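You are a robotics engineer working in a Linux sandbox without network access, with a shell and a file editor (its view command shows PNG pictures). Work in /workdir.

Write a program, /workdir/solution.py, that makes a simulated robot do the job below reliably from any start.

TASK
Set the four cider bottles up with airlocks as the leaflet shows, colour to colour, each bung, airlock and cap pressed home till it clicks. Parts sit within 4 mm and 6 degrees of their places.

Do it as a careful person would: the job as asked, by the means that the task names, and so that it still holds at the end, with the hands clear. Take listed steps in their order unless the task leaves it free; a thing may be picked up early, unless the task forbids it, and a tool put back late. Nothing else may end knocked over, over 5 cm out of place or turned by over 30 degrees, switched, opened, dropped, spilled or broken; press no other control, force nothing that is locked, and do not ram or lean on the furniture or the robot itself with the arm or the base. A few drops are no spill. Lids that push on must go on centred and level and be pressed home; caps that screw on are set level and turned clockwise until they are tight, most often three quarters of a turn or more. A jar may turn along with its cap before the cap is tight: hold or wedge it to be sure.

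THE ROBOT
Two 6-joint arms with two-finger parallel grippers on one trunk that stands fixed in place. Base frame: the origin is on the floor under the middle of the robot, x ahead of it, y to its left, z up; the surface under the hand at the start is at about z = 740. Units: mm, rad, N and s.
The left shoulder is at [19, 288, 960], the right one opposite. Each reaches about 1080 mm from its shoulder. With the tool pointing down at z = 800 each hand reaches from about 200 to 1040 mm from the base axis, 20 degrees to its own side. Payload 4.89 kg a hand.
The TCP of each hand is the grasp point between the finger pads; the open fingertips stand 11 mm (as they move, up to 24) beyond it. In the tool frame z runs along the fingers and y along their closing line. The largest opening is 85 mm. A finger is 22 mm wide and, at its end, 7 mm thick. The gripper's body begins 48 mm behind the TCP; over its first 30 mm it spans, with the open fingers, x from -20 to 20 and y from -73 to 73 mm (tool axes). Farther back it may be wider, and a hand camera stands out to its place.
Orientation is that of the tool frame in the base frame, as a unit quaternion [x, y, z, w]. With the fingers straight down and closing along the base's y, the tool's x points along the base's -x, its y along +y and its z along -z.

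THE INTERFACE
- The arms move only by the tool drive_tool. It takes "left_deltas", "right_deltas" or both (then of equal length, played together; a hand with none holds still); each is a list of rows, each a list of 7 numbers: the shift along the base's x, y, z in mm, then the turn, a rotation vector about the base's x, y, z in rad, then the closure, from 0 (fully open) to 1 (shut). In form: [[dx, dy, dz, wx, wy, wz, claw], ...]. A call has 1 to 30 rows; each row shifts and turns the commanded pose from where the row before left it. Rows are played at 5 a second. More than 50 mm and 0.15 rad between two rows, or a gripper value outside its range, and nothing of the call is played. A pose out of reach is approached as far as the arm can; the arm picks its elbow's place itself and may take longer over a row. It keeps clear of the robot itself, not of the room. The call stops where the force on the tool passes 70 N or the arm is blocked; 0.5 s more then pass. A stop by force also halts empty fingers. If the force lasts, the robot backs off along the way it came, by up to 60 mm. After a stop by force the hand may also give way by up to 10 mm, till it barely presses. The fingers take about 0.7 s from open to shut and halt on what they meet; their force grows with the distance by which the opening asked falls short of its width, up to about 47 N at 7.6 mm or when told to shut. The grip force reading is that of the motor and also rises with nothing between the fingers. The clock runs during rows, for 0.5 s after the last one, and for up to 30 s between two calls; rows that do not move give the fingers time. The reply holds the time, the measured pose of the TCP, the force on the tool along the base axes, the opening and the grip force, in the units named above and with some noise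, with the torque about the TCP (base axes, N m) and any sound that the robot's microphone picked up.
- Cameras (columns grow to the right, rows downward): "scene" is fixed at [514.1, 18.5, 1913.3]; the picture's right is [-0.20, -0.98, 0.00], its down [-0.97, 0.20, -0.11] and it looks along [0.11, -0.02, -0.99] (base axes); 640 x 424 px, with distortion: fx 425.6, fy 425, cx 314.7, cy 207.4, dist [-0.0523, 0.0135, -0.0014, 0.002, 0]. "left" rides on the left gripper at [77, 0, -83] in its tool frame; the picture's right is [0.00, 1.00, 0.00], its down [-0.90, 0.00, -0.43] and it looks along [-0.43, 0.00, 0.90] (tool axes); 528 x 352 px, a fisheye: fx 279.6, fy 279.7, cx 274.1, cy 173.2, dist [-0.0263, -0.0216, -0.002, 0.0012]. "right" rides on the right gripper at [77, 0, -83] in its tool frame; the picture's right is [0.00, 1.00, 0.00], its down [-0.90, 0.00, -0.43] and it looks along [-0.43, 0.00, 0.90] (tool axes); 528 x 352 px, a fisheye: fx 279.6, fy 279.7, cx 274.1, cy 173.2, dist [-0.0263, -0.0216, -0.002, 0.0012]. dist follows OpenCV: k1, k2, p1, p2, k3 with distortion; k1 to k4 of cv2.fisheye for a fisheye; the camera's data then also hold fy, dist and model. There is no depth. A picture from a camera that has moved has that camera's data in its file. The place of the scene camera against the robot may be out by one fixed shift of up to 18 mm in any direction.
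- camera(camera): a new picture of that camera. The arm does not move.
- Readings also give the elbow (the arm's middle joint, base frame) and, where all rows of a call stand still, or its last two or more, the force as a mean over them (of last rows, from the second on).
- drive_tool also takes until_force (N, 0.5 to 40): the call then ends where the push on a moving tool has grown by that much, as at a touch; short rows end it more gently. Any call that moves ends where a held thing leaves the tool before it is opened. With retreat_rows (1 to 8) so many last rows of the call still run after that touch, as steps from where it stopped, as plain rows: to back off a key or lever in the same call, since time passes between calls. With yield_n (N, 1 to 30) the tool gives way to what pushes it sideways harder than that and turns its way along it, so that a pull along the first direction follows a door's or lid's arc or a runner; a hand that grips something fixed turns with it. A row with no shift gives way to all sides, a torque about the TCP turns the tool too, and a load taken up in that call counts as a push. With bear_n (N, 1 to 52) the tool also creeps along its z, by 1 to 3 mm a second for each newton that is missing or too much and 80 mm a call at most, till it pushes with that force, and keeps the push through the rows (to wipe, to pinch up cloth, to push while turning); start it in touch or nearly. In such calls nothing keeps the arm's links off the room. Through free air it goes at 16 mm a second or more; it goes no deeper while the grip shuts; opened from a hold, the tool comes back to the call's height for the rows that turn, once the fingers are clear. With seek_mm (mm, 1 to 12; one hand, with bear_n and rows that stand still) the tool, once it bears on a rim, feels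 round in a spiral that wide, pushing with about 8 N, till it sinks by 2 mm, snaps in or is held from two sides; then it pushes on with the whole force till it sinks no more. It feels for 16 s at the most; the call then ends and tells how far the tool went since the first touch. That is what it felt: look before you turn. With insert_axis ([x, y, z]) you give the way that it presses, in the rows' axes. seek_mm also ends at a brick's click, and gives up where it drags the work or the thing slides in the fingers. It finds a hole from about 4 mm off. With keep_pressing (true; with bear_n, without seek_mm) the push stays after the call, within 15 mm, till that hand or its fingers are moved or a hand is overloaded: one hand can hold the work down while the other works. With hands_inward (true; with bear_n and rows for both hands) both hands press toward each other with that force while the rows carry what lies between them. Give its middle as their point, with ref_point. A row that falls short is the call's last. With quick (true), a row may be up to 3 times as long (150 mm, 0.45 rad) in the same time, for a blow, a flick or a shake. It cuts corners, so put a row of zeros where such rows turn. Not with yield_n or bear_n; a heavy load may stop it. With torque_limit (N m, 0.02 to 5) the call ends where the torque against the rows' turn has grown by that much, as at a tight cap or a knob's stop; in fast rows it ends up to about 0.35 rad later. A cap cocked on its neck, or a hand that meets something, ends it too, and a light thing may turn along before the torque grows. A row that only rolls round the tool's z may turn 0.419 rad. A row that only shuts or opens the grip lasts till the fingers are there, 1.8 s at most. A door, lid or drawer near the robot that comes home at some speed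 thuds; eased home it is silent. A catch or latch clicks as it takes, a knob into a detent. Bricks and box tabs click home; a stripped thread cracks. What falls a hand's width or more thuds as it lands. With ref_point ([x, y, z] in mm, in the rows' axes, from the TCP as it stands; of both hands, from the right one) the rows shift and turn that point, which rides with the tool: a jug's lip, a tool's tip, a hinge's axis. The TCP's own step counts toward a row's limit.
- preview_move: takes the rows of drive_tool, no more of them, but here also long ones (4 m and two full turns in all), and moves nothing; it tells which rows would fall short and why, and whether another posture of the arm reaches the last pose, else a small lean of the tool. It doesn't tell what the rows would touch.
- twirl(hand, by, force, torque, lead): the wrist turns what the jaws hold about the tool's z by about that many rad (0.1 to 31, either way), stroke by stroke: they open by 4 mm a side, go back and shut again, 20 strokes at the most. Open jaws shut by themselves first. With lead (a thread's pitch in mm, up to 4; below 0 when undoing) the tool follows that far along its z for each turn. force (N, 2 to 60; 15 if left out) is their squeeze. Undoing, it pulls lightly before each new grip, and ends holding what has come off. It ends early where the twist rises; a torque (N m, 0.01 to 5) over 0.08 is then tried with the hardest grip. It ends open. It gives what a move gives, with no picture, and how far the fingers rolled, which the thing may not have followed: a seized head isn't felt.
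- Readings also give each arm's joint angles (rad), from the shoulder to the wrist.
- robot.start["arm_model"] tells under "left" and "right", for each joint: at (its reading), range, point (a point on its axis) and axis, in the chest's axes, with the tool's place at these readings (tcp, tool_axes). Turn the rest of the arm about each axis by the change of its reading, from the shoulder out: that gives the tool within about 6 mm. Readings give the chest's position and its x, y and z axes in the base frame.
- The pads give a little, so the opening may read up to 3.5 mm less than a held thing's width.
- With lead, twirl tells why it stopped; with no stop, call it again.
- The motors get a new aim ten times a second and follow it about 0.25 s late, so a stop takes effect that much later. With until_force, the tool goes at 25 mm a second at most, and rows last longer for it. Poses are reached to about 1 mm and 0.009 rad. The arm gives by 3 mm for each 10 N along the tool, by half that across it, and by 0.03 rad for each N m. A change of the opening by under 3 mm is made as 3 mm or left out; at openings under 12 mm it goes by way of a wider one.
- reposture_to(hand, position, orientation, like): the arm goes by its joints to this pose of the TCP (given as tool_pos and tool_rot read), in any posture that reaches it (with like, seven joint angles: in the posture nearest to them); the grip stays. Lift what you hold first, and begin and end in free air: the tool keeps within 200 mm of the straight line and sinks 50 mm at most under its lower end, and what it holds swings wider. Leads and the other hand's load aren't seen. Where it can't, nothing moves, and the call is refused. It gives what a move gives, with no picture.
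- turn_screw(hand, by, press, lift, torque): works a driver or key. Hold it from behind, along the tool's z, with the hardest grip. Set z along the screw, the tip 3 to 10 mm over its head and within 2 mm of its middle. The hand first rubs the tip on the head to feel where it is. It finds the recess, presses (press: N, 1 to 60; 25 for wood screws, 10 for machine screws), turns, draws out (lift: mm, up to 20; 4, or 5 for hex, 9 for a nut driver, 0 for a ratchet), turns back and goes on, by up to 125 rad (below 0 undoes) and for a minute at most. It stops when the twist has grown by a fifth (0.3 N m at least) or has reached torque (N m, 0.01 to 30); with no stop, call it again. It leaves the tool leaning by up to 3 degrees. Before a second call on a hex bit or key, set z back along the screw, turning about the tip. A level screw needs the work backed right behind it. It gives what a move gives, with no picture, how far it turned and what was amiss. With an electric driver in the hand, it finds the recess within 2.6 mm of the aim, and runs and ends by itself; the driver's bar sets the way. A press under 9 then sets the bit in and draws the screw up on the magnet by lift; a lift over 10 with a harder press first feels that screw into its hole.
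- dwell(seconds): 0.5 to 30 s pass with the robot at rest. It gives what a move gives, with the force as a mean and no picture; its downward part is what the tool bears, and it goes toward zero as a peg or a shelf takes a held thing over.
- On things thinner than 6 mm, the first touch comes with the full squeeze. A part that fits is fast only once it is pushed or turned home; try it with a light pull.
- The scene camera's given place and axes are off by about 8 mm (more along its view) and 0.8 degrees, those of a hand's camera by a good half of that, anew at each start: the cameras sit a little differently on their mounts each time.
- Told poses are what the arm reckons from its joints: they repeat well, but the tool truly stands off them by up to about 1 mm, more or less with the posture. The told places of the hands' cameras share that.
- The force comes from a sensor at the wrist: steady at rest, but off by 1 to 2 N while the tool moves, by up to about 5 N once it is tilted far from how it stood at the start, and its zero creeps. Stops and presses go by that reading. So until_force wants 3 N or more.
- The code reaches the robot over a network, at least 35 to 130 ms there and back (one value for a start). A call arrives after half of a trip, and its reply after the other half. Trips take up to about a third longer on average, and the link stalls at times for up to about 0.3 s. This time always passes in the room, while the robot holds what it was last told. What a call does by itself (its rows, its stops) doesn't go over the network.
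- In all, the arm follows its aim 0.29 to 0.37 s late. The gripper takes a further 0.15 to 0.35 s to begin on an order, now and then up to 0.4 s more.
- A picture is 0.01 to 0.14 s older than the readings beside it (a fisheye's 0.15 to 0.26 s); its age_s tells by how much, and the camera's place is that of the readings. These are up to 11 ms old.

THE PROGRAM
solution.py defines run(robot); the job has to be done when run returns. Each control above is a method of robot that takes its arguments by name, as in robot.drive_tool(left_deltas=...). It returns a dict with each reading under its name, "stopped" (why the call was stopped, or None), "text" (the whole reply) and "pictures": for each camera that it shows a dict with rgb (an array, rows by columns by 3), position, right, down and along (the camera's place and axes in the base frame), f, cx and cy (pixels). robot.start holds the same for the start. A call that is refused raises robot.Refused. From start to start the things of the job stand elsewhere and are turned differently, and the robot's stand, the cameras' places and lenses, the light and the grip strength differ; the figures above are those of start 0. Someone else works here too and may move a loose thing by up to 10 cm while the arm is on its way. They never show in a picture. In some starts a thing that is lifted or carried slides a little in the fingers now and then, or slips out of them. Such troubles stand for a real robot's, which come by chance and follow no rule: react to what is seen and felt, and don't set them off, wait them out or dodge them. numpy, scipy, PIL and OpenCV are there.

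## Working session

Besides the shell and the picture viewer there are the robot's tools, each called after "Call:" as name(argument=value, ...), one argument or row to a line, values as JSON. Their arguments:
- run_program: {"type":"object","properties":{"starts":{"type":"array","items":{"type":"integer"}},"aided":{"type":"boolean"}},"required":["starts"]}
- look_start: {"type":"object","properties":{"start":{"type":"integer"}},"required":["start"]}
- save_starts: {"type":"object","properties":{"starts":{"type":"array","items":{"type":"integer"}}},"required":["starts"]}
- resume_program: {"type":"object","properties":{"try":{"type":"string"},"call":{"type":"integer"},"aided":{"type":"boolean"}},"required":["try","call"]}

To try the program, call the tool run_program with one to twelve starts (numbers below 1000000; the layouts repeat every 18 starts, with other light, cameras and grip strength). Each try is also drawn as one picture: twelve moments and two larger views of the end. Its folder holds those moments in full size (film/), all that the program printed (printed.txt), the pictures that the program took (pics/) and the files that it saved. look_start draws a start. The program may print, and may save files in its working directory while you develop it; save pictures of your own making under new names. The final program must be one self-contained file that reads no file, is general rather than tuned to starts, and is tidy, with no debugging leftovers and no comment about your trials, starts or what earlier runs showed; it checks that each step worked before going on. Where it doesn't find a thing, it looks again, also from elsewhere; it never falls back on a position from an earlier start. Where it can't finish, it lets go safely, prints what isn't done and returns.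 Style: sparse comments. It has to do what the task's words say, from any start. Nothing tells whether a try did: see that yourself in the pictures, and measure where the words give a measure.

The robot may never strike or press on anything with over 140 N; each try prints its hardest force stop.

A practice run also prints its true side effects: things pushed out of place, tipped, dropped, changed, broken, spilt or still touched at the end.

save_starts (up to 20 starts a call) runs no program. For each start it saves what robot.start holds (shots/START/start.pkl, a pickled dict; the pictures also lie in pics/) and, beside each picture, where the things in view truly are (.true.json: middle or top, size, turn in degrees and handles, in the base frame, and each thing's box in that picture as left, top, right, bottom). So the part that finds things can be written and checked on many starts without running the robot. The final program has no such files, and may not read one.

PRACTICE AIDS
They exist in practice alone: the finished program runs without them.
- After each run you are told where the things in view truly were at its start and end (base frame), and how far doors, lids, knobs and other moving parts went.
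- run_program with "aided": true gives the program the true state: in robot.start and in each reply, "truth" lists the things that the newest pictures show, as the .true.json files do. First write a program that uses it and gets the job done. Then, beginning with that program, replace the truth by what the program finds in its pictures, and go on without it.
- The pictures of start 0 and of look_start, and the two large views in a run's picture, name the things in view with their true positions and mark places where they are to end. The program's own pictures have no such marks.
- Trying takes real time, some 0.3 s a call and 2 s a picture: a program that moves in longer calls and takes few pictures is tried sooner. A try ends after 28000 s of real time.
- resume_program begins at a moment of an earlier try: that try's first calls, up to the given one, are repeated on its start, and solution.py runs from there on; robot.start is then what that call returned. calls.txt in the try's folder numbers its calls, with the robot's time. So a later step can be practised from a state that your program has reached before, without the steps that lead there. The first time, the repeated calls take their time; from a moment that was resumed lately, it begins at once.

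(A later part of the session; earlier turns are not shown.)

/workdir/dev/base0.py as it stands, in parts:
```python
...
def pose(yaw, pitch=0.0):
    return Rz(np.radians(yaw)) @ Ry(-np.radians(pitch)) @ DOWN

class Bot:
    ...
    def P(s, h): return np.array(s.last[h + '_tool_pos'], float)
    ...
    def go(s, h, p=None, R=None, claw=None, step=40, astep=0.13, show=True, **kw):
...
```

View /workdir/tmp/a.png

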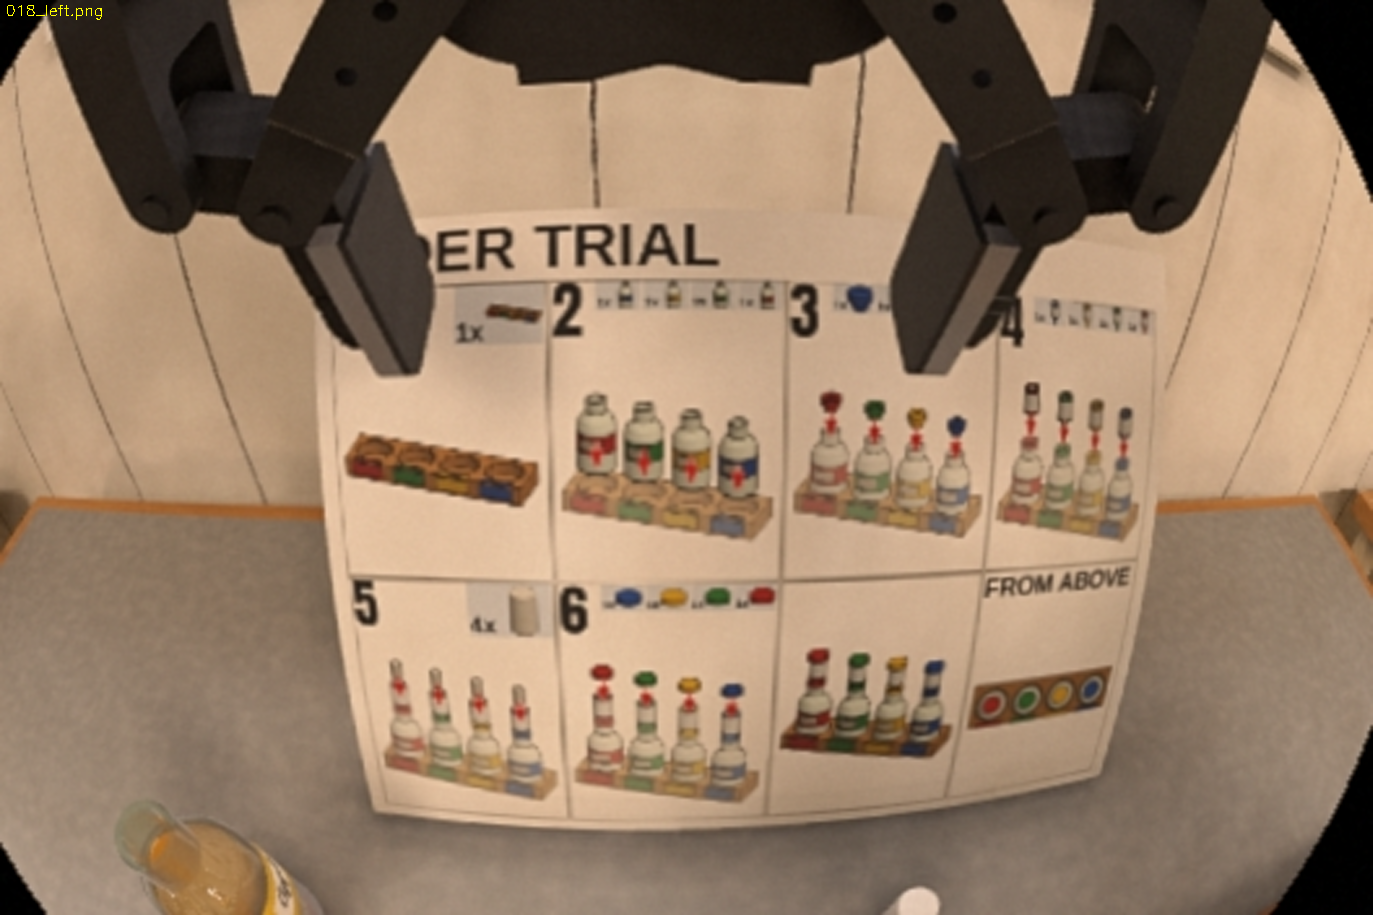

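View /workdir/tmp/b.png

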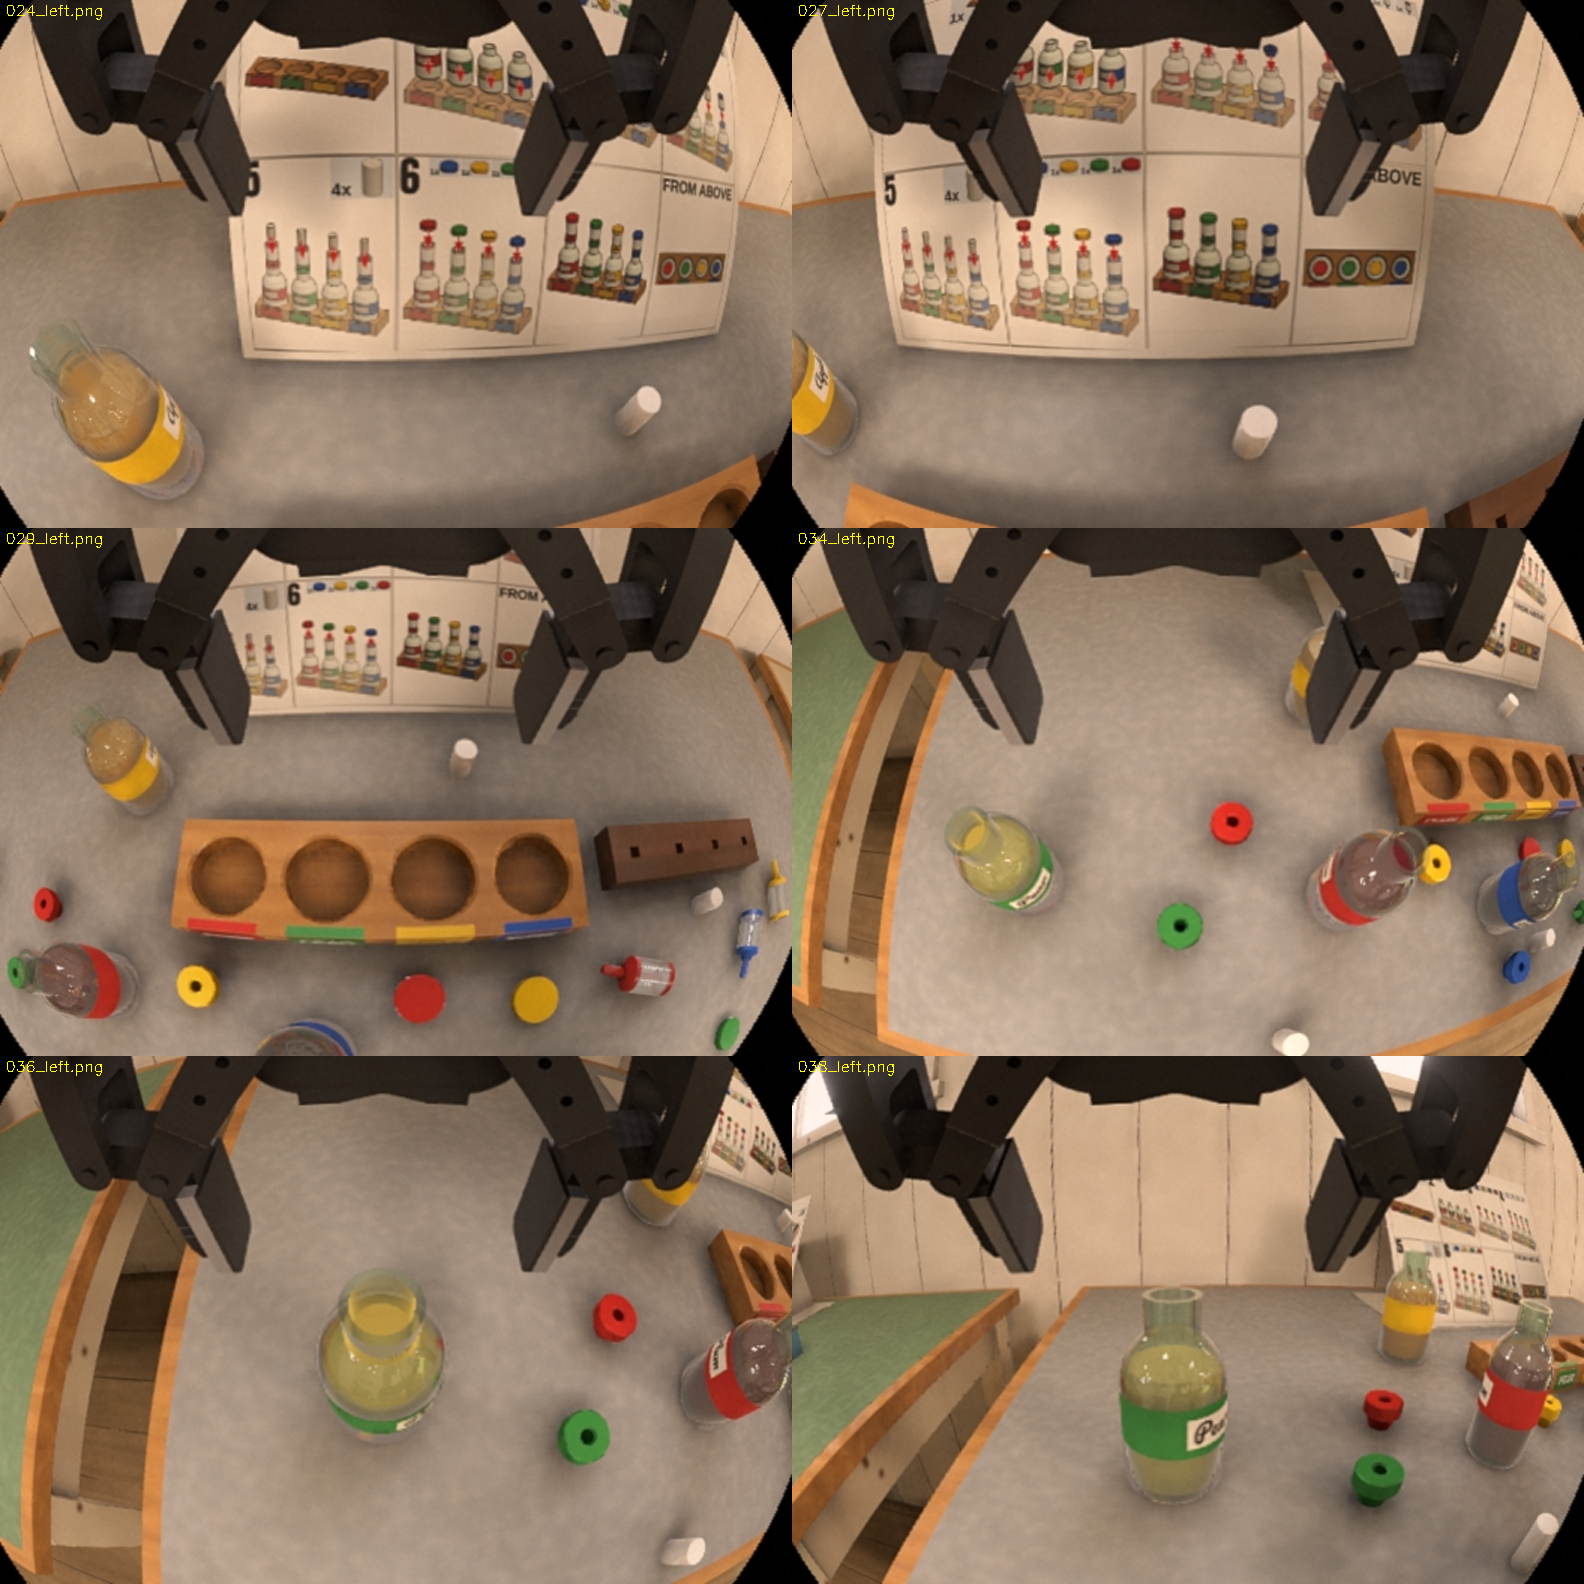

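View /workdir/tmp/c.png

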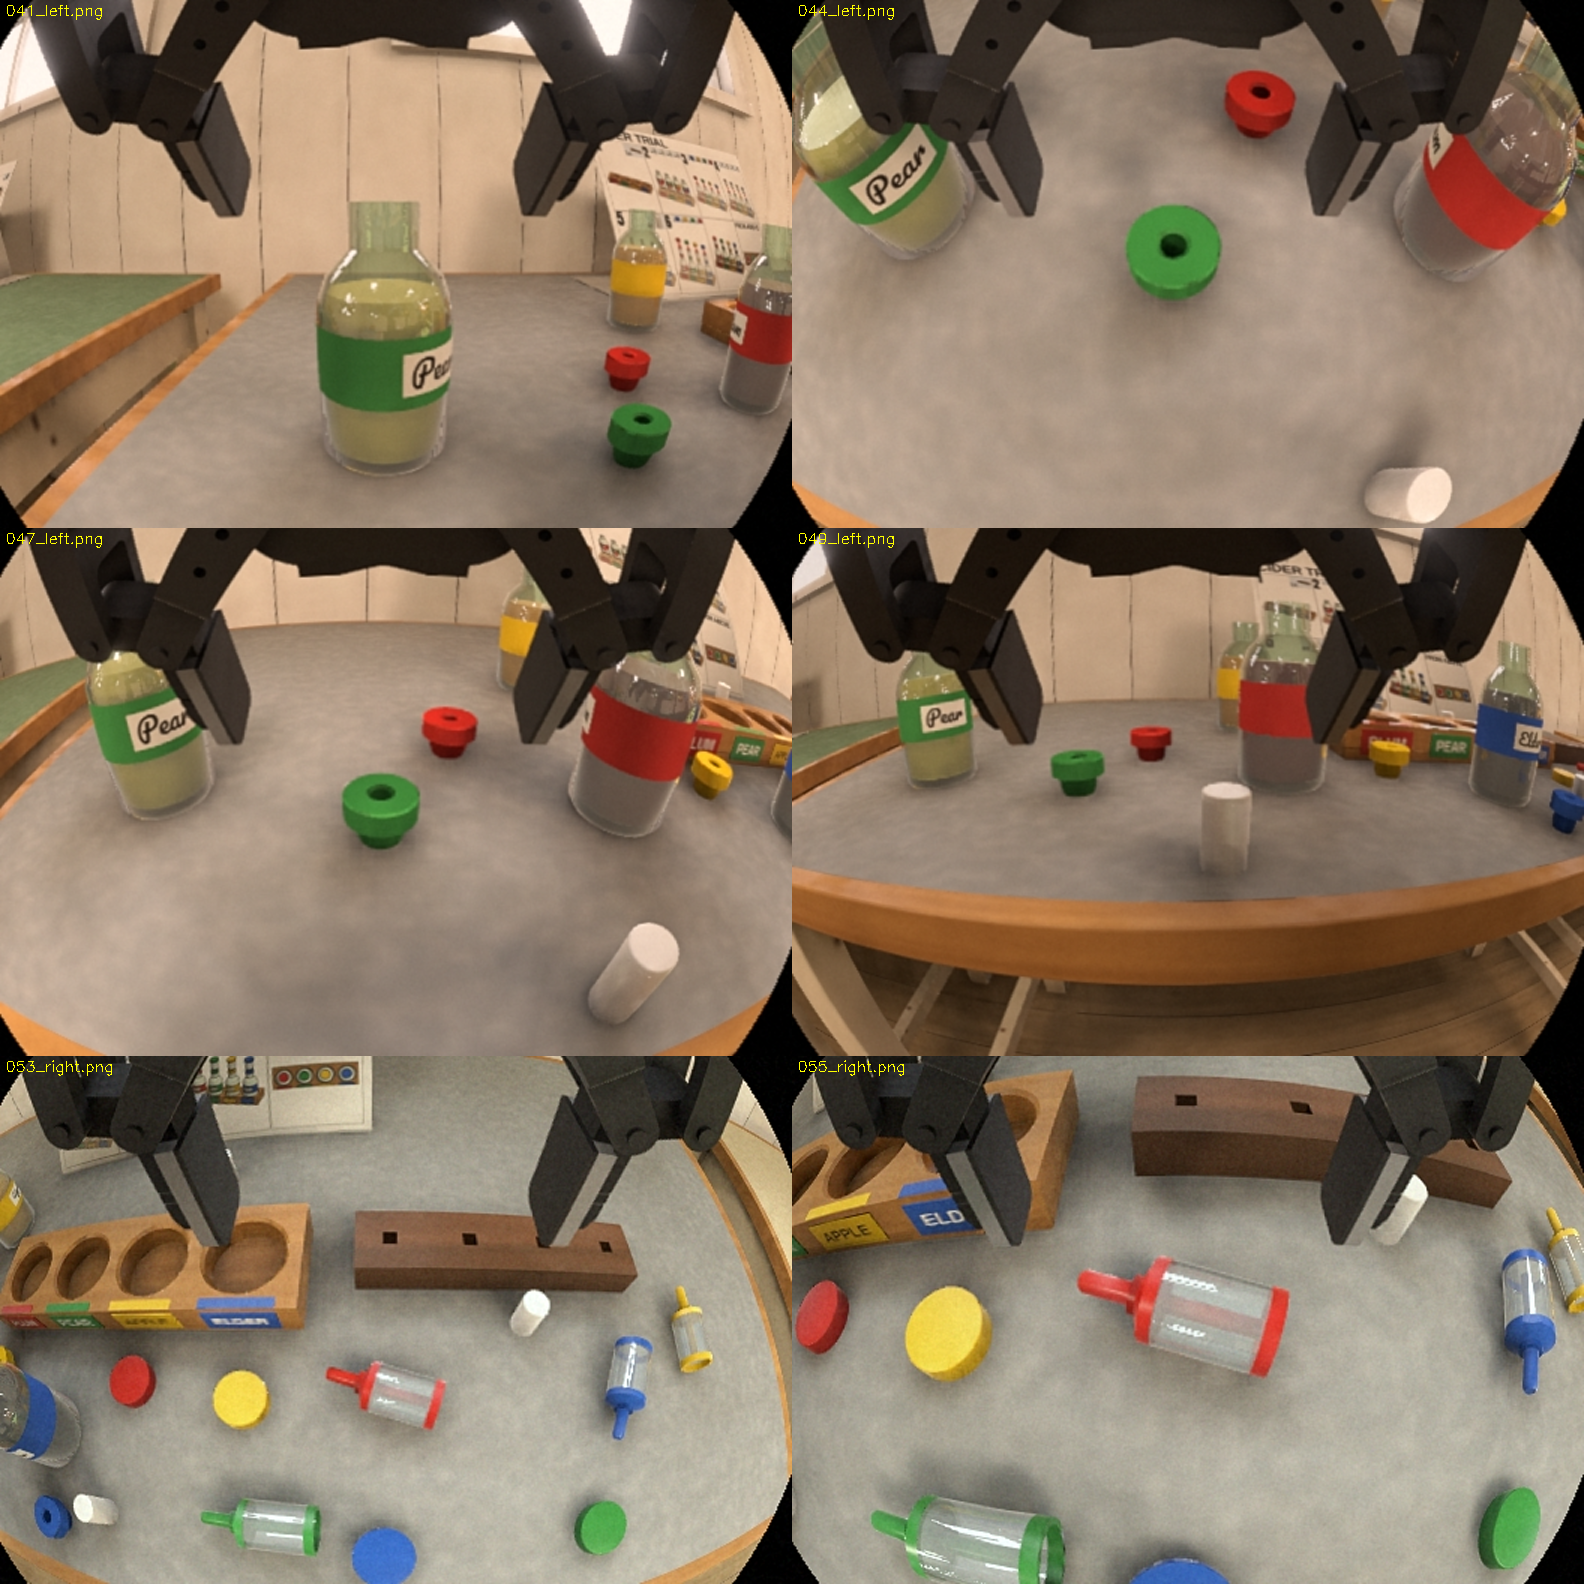

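View /workdir/tmp/d.png

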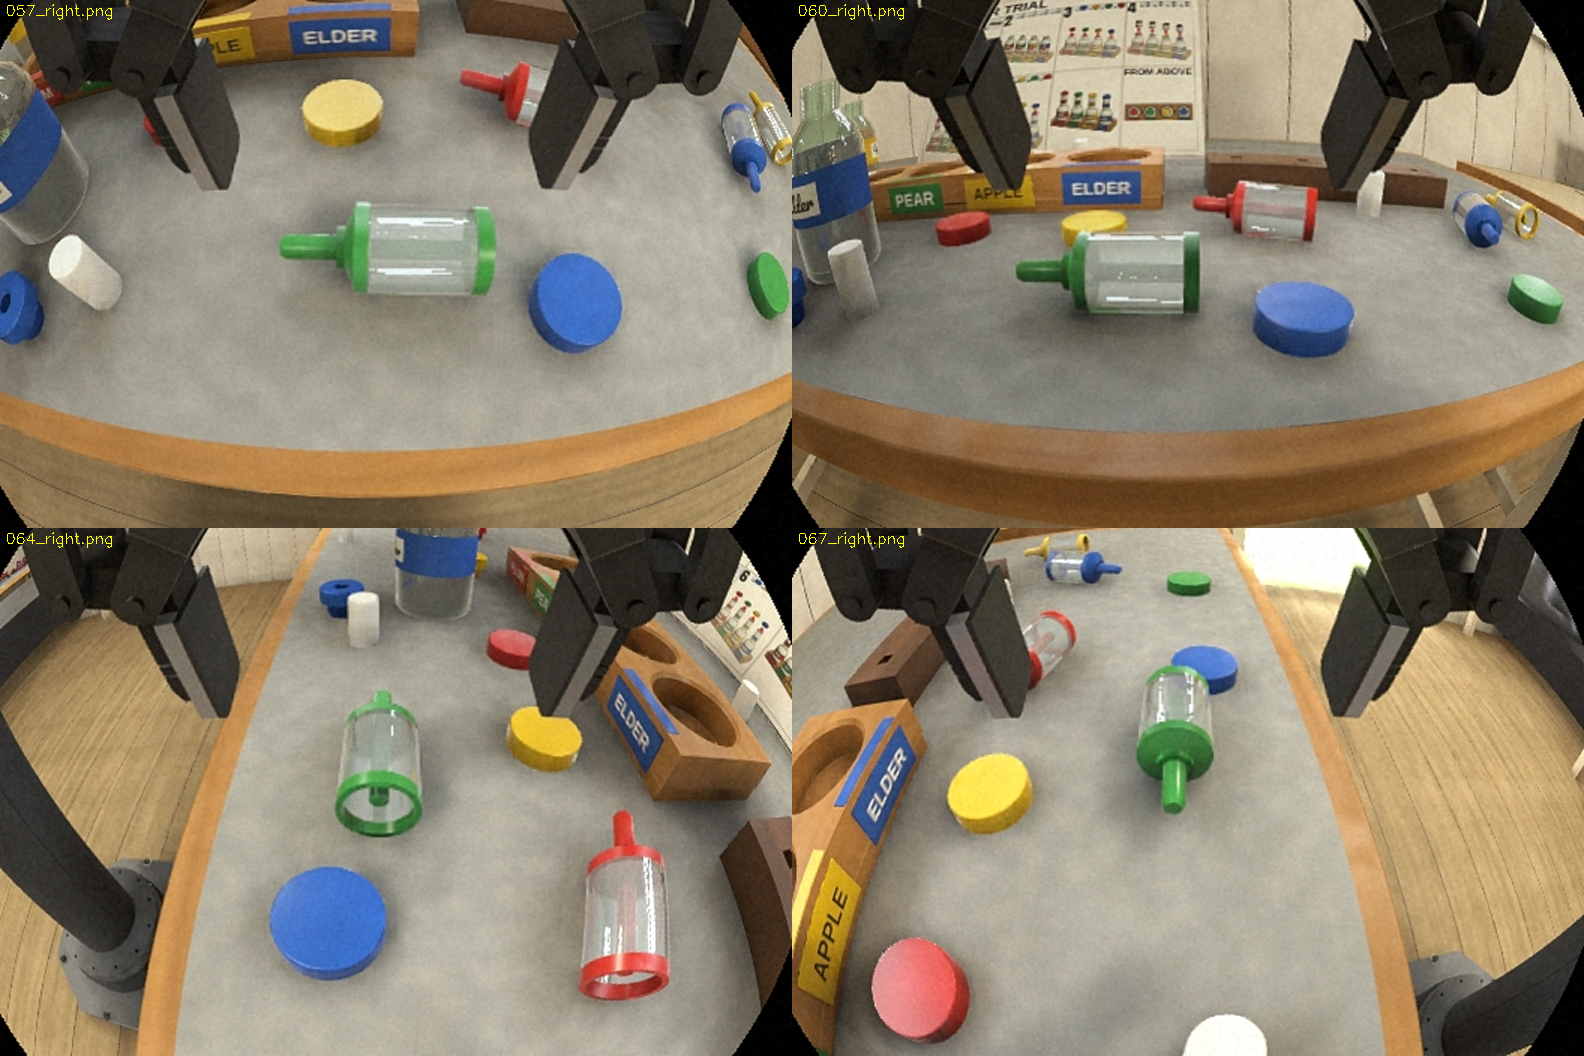

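```bash
cd /workdir && python3 -c "
import cv2, numpy as np
def crop(f,x,y,r=45):
    im=cv2.copyMakeBorder(cv2.imread(f),r,r,r,r,0); return cv2.resize(im[y:y+2*r,x:x+2*r],(400,400),interpolation=cv2.INTER_CUBIC)
a=[crop('shots/3/pics/000_scene.png',527,221),crop('shots/9/pics/000_scene.png',408,90),crop('shots/5/pics/000_scene.png',435,222),crop('shots/14/pics/000_scene.png',460,120)]
r=[cv2.resize(cv2.imread(f'shots/{i}/pics/000_right.png')[::-1,::-1],(800,533),interpolation=cv2.INTER_CUBIC) for i in (3,9,5,14)]
cv2.imwrite('tmp/a.png',np.vstack([np.hstack(a),np.hstack(r[:2]),np.hstack(r[2:])]))
"
```

```text
(no output)
```

View /workdir/tmp/a.png

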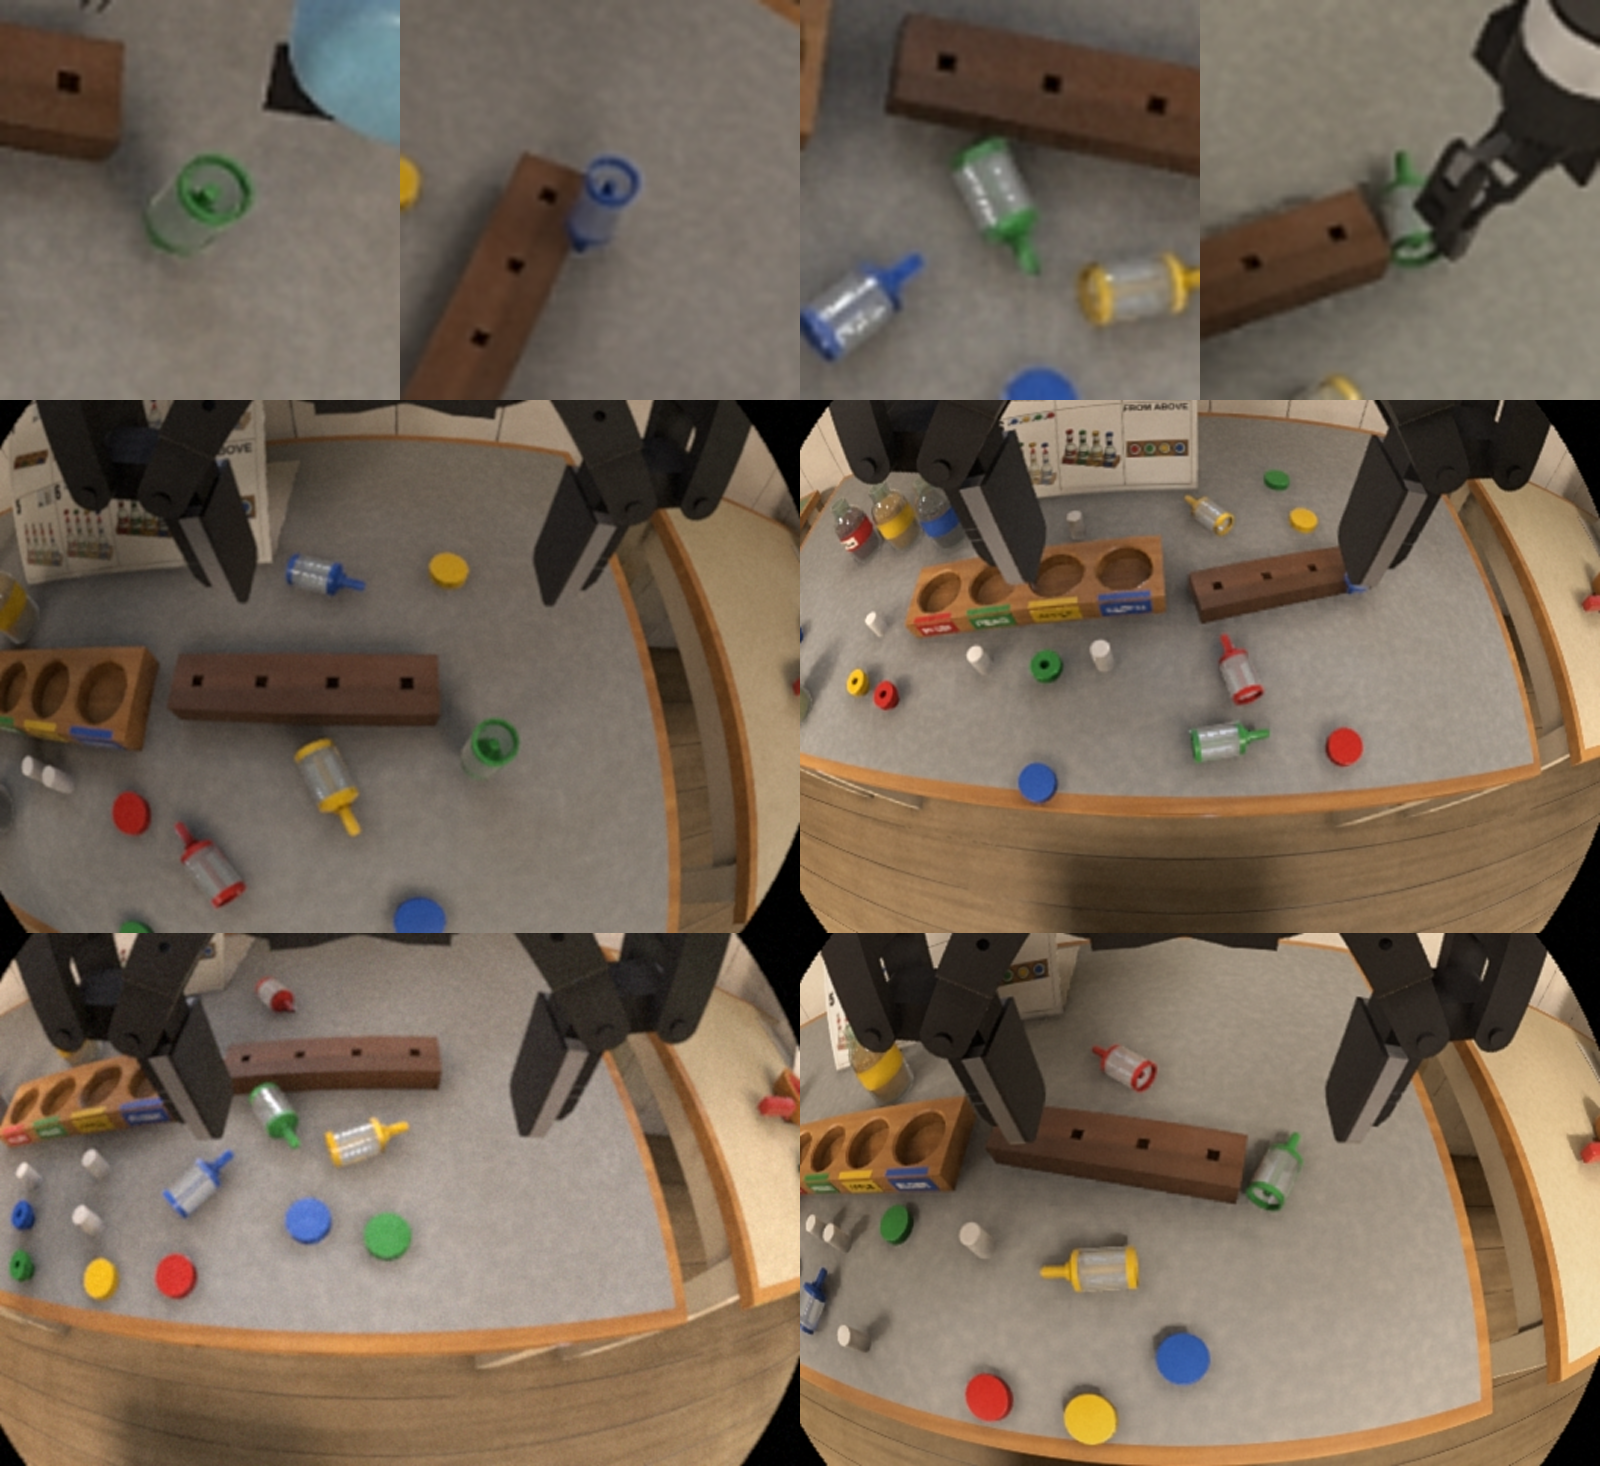

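```bash
cd /workdir && cat > dev/t_cal.py <<'E'
import numpy as np, cv2, json, glob, sys, time
from scipy.spatial.transform import Rotation as Rot
from scipy.optimize import least_squares
def load(f):
    d=json.load(open(f[:-4]+'.json')); d['rgb']=cv2.imread(f)[:,:,::-1].copy(); return d
class V:
    def __init__(s,d,m=None):
        s.d=d; s.rgb=d['rgb']; s.p0=np.array(d['position']); s.R0=Rot.from_matrix(np.array([d['right'],d['down'],d['along']]).T).as_matrix()
        s.K=np.array([[d['f'],0,d['cx']],[0,d['fy'],d['cy']],[0,0,1]]); s.D=np.array(d['dist'],float); s.set(np.zeros(6) if m is None else m)
    def set(s,m): s.p=s.p0+s.R0@m[:3]; s.R=s.R0@Rot.from_rotvec(m[3:]).as_matrix()
    def local(s,uv):
        q=(np.asarray(uv,float)-s.K[:2,2])/[s.K[0,0],s.K[1,1]]; td=np.linalg.norm(q,axis=-1)+1e-12; t=td.copy()
        for _ in range(8): t=td/(1+s.D[0]*t**2+s.D[1]*t**4+s.D[2]*t**6+s.D[3]*t**8)
        return np.concatenate([q*(np.sin(t)/td)[...,None],np.cos(t)[...,None]],-1)
    def proj(s,P):
        c=(np.asarray(P,float)-s.p)@s.R; r=np.hypot(c[...,0],c[...,1])+1e-12; t=np.arctan2(r,c[...,2])
        td=t*(1+s.D[0]*t**2+s.D[1]*t**4+s.D[2]*t**6+s.D[3]*t**8)
        return c[...,:2]*(td/r)[...,None]*[s.K[0,0],s.K[1,1]]+s.K[:2,2]
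def calib(vs):
    sift=cv2.SIFT_create(1500,contrastThreshold=0.015,enable_precise_upscale=True)
    F=[]
    for v in vs:
        k,d=sift.detectAndCompute(cv2.cvtColor(v.rgb,cv2.COLOR_RGB2GRAY),None)
        uv=np.array([p.pt for p in k]); F.append((uv,v.local(uv),d))
    I,J,A,B=[],[],[],[]
    bf=cv2.BFMatcher()
    for i in range(len(vs)):
        for j in range(i):
            for a,b in bf.knnMatch(F[i][2],F[j][2],k=2):
                if a.distance<0.75*b.distance and np.linalg.norm(F[i][0][a.queryIdx]-F[j][0][a.trainIdx])>6:
                    I.append(i);J.append(j);A.append(F[i][1][a.queryIdx]);B.append(F[j][1][a.trainIdx])
    I,J,A,B=map(np.array,(I,J,A,B)); R0=np.array([v.R0 for v in vs]); P0=np.array([v.p0 for v in vs])
    def res(m):
        R=R0@Rot.from_rotvec(m[3:]).as_matrix(); P=P0+R0@m[:3]
        a=np.einsum('nij,nj->ni',R[I],A); b=np.einsum('nij,nj->ni',R[J],B); t=P[J]-P[I]
        na,nb=np.cross(t,a),np.cross(t,b)
        return 280*np.sum(na*b,1)/np.sqrt(np.sum(na**2+nb**2,1))
    m=np.zeros(6); keep=(np.abs(res(m))<12)&(np.linalg.norm(P0[I]-P0[J],axis=1)>40)
    for sc in (3,1,0.4):
        o=least_squares(lambda m:res(m)[keep],m,loss='cauchy',f_scale=sc,x_scale=[1,1,1,.003,.003,.003]); m=o.x
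    r=res(m)[keep]; cov=np.linalg.inv(o.jac.T@o.jac)*0.3**2
    print(len(I),keep.sum(),(abs(r)<1).sum(),'med',np.median(abs(r)).round(3),'m',m[:3].round(2),np.degrees(m[3:]).round(3),'sd',np.sqrt(np.diag(cov))[:3].round(2),np.degrees(np.sqrt(np.diag(cov))[3:]).round(3))
    return m
if __name__=='__main__':
  for h in ('left','right'):
    vs=[V(load(f)) for f in sorted(glob.glob(f'runs/003_start0/pics/*_{h}.png'))]
    t=time.time(); m=calib(vs); print(time.time()-t); np.save(f'tmp/m_{h}.npy',m)
    calib(vs[::2]); calib(vs[1::2])
E
python3 dev/t_cal.py
```

```text
13901 5125 3562 med 0.423 m [108.09   5.56  -8.78] [-0.263 -0.032  0.135] sd [8.64 0.29 0.16] [0.019 0.016 0.007]
7.0858154296875
2490 715 496 med 0.301 m [79.6   6.56 -8.85] [-0.092  0.096  0.123] sd [33.87  0.35  0.26] [0.031 0.027 0.013]
3800 1654 1225 med 0.228 m [89.98  2.08 -7.19] [ 0.429 -0.151 -0.038] sd [13.53  0.46  0.3 ] [0.061 0.034 0.02 ]
874 270 133 med 1.091 m [1.7  0.65 7.5 ] [-0.396 -0.344  0.519] sd [0.19 0.66 0.89] [0.047 0.035 0.069]
1.2141788005828857
161 21 10 med 1.686 m [ -5.75  13.45 -19.34] [-1.909  0.808 -1.464] sd [1.68 1.52 3.45] [0.12  0.191 0.171]
192 58 20 med 1.713 m [ 185.   -760.17 1170.89] [-1.35  -0.096 -0.137] sd [ 26.48 109.24 167.04] [0.094 0.084 0.172]
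```

```bash
cd /workdir && cat dev/base0.py > solution.py; cat >> solution.py <<'E'
def run(robot):
    b = Bot(robot)
    def still(h, n=1): 
        b.last = robot.drive_tool(**{h + '_deltas': [[0, 0, 0, 0, 0, 0, b.claw[h]]] * n})
    def shot(h, p, yaw, pitch):
        b.go(h, p, pose(yaw, pitch), show=False, step=48, astep=0.145); a = b.P(h); still(h); print(h, p, a, b.P(h), b.last['stopped']); robot.camera(camera=h)
    b.go('left', [420, 560, 1100], show=False); b.go('right', [420, -560, 1100], show=False)
    robot.camera(camera='scene')
    for h, s in (('left', 1), ('right', -1)):
        shot(h, [560, 450 * s, 1020], 0, 0)
        shot(h, [850, 420 * s, 1020], 0, 0)
        shot(h, [850, 130 * s, 1020], 0, 0)
        shot(h, [560, 130 * s, 1020], 0, 0)
        shot(h, [700, 180 * s, 960], 55 * s, 0)
        shot(h, [740, 160 * s, 960], 110 * s, 15)
        shot(h, [720, 200 * s, 950], 30 * s, -20)
        shot(h, [620, 260 * s, 950], -30 * s, 22)
        shot(h, [700, 240 * s, 960], -90 * s, 0)
        shot(h, [760, 220 * s, 960], -150 * s, -15)
        b.go(h, [600, 400 * s, 1040], pose(-75 * s), show=False)
        b.go(h, [420, 560 * s, 1100], pose(0), show=False)
E
```

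```text
(no output)
```

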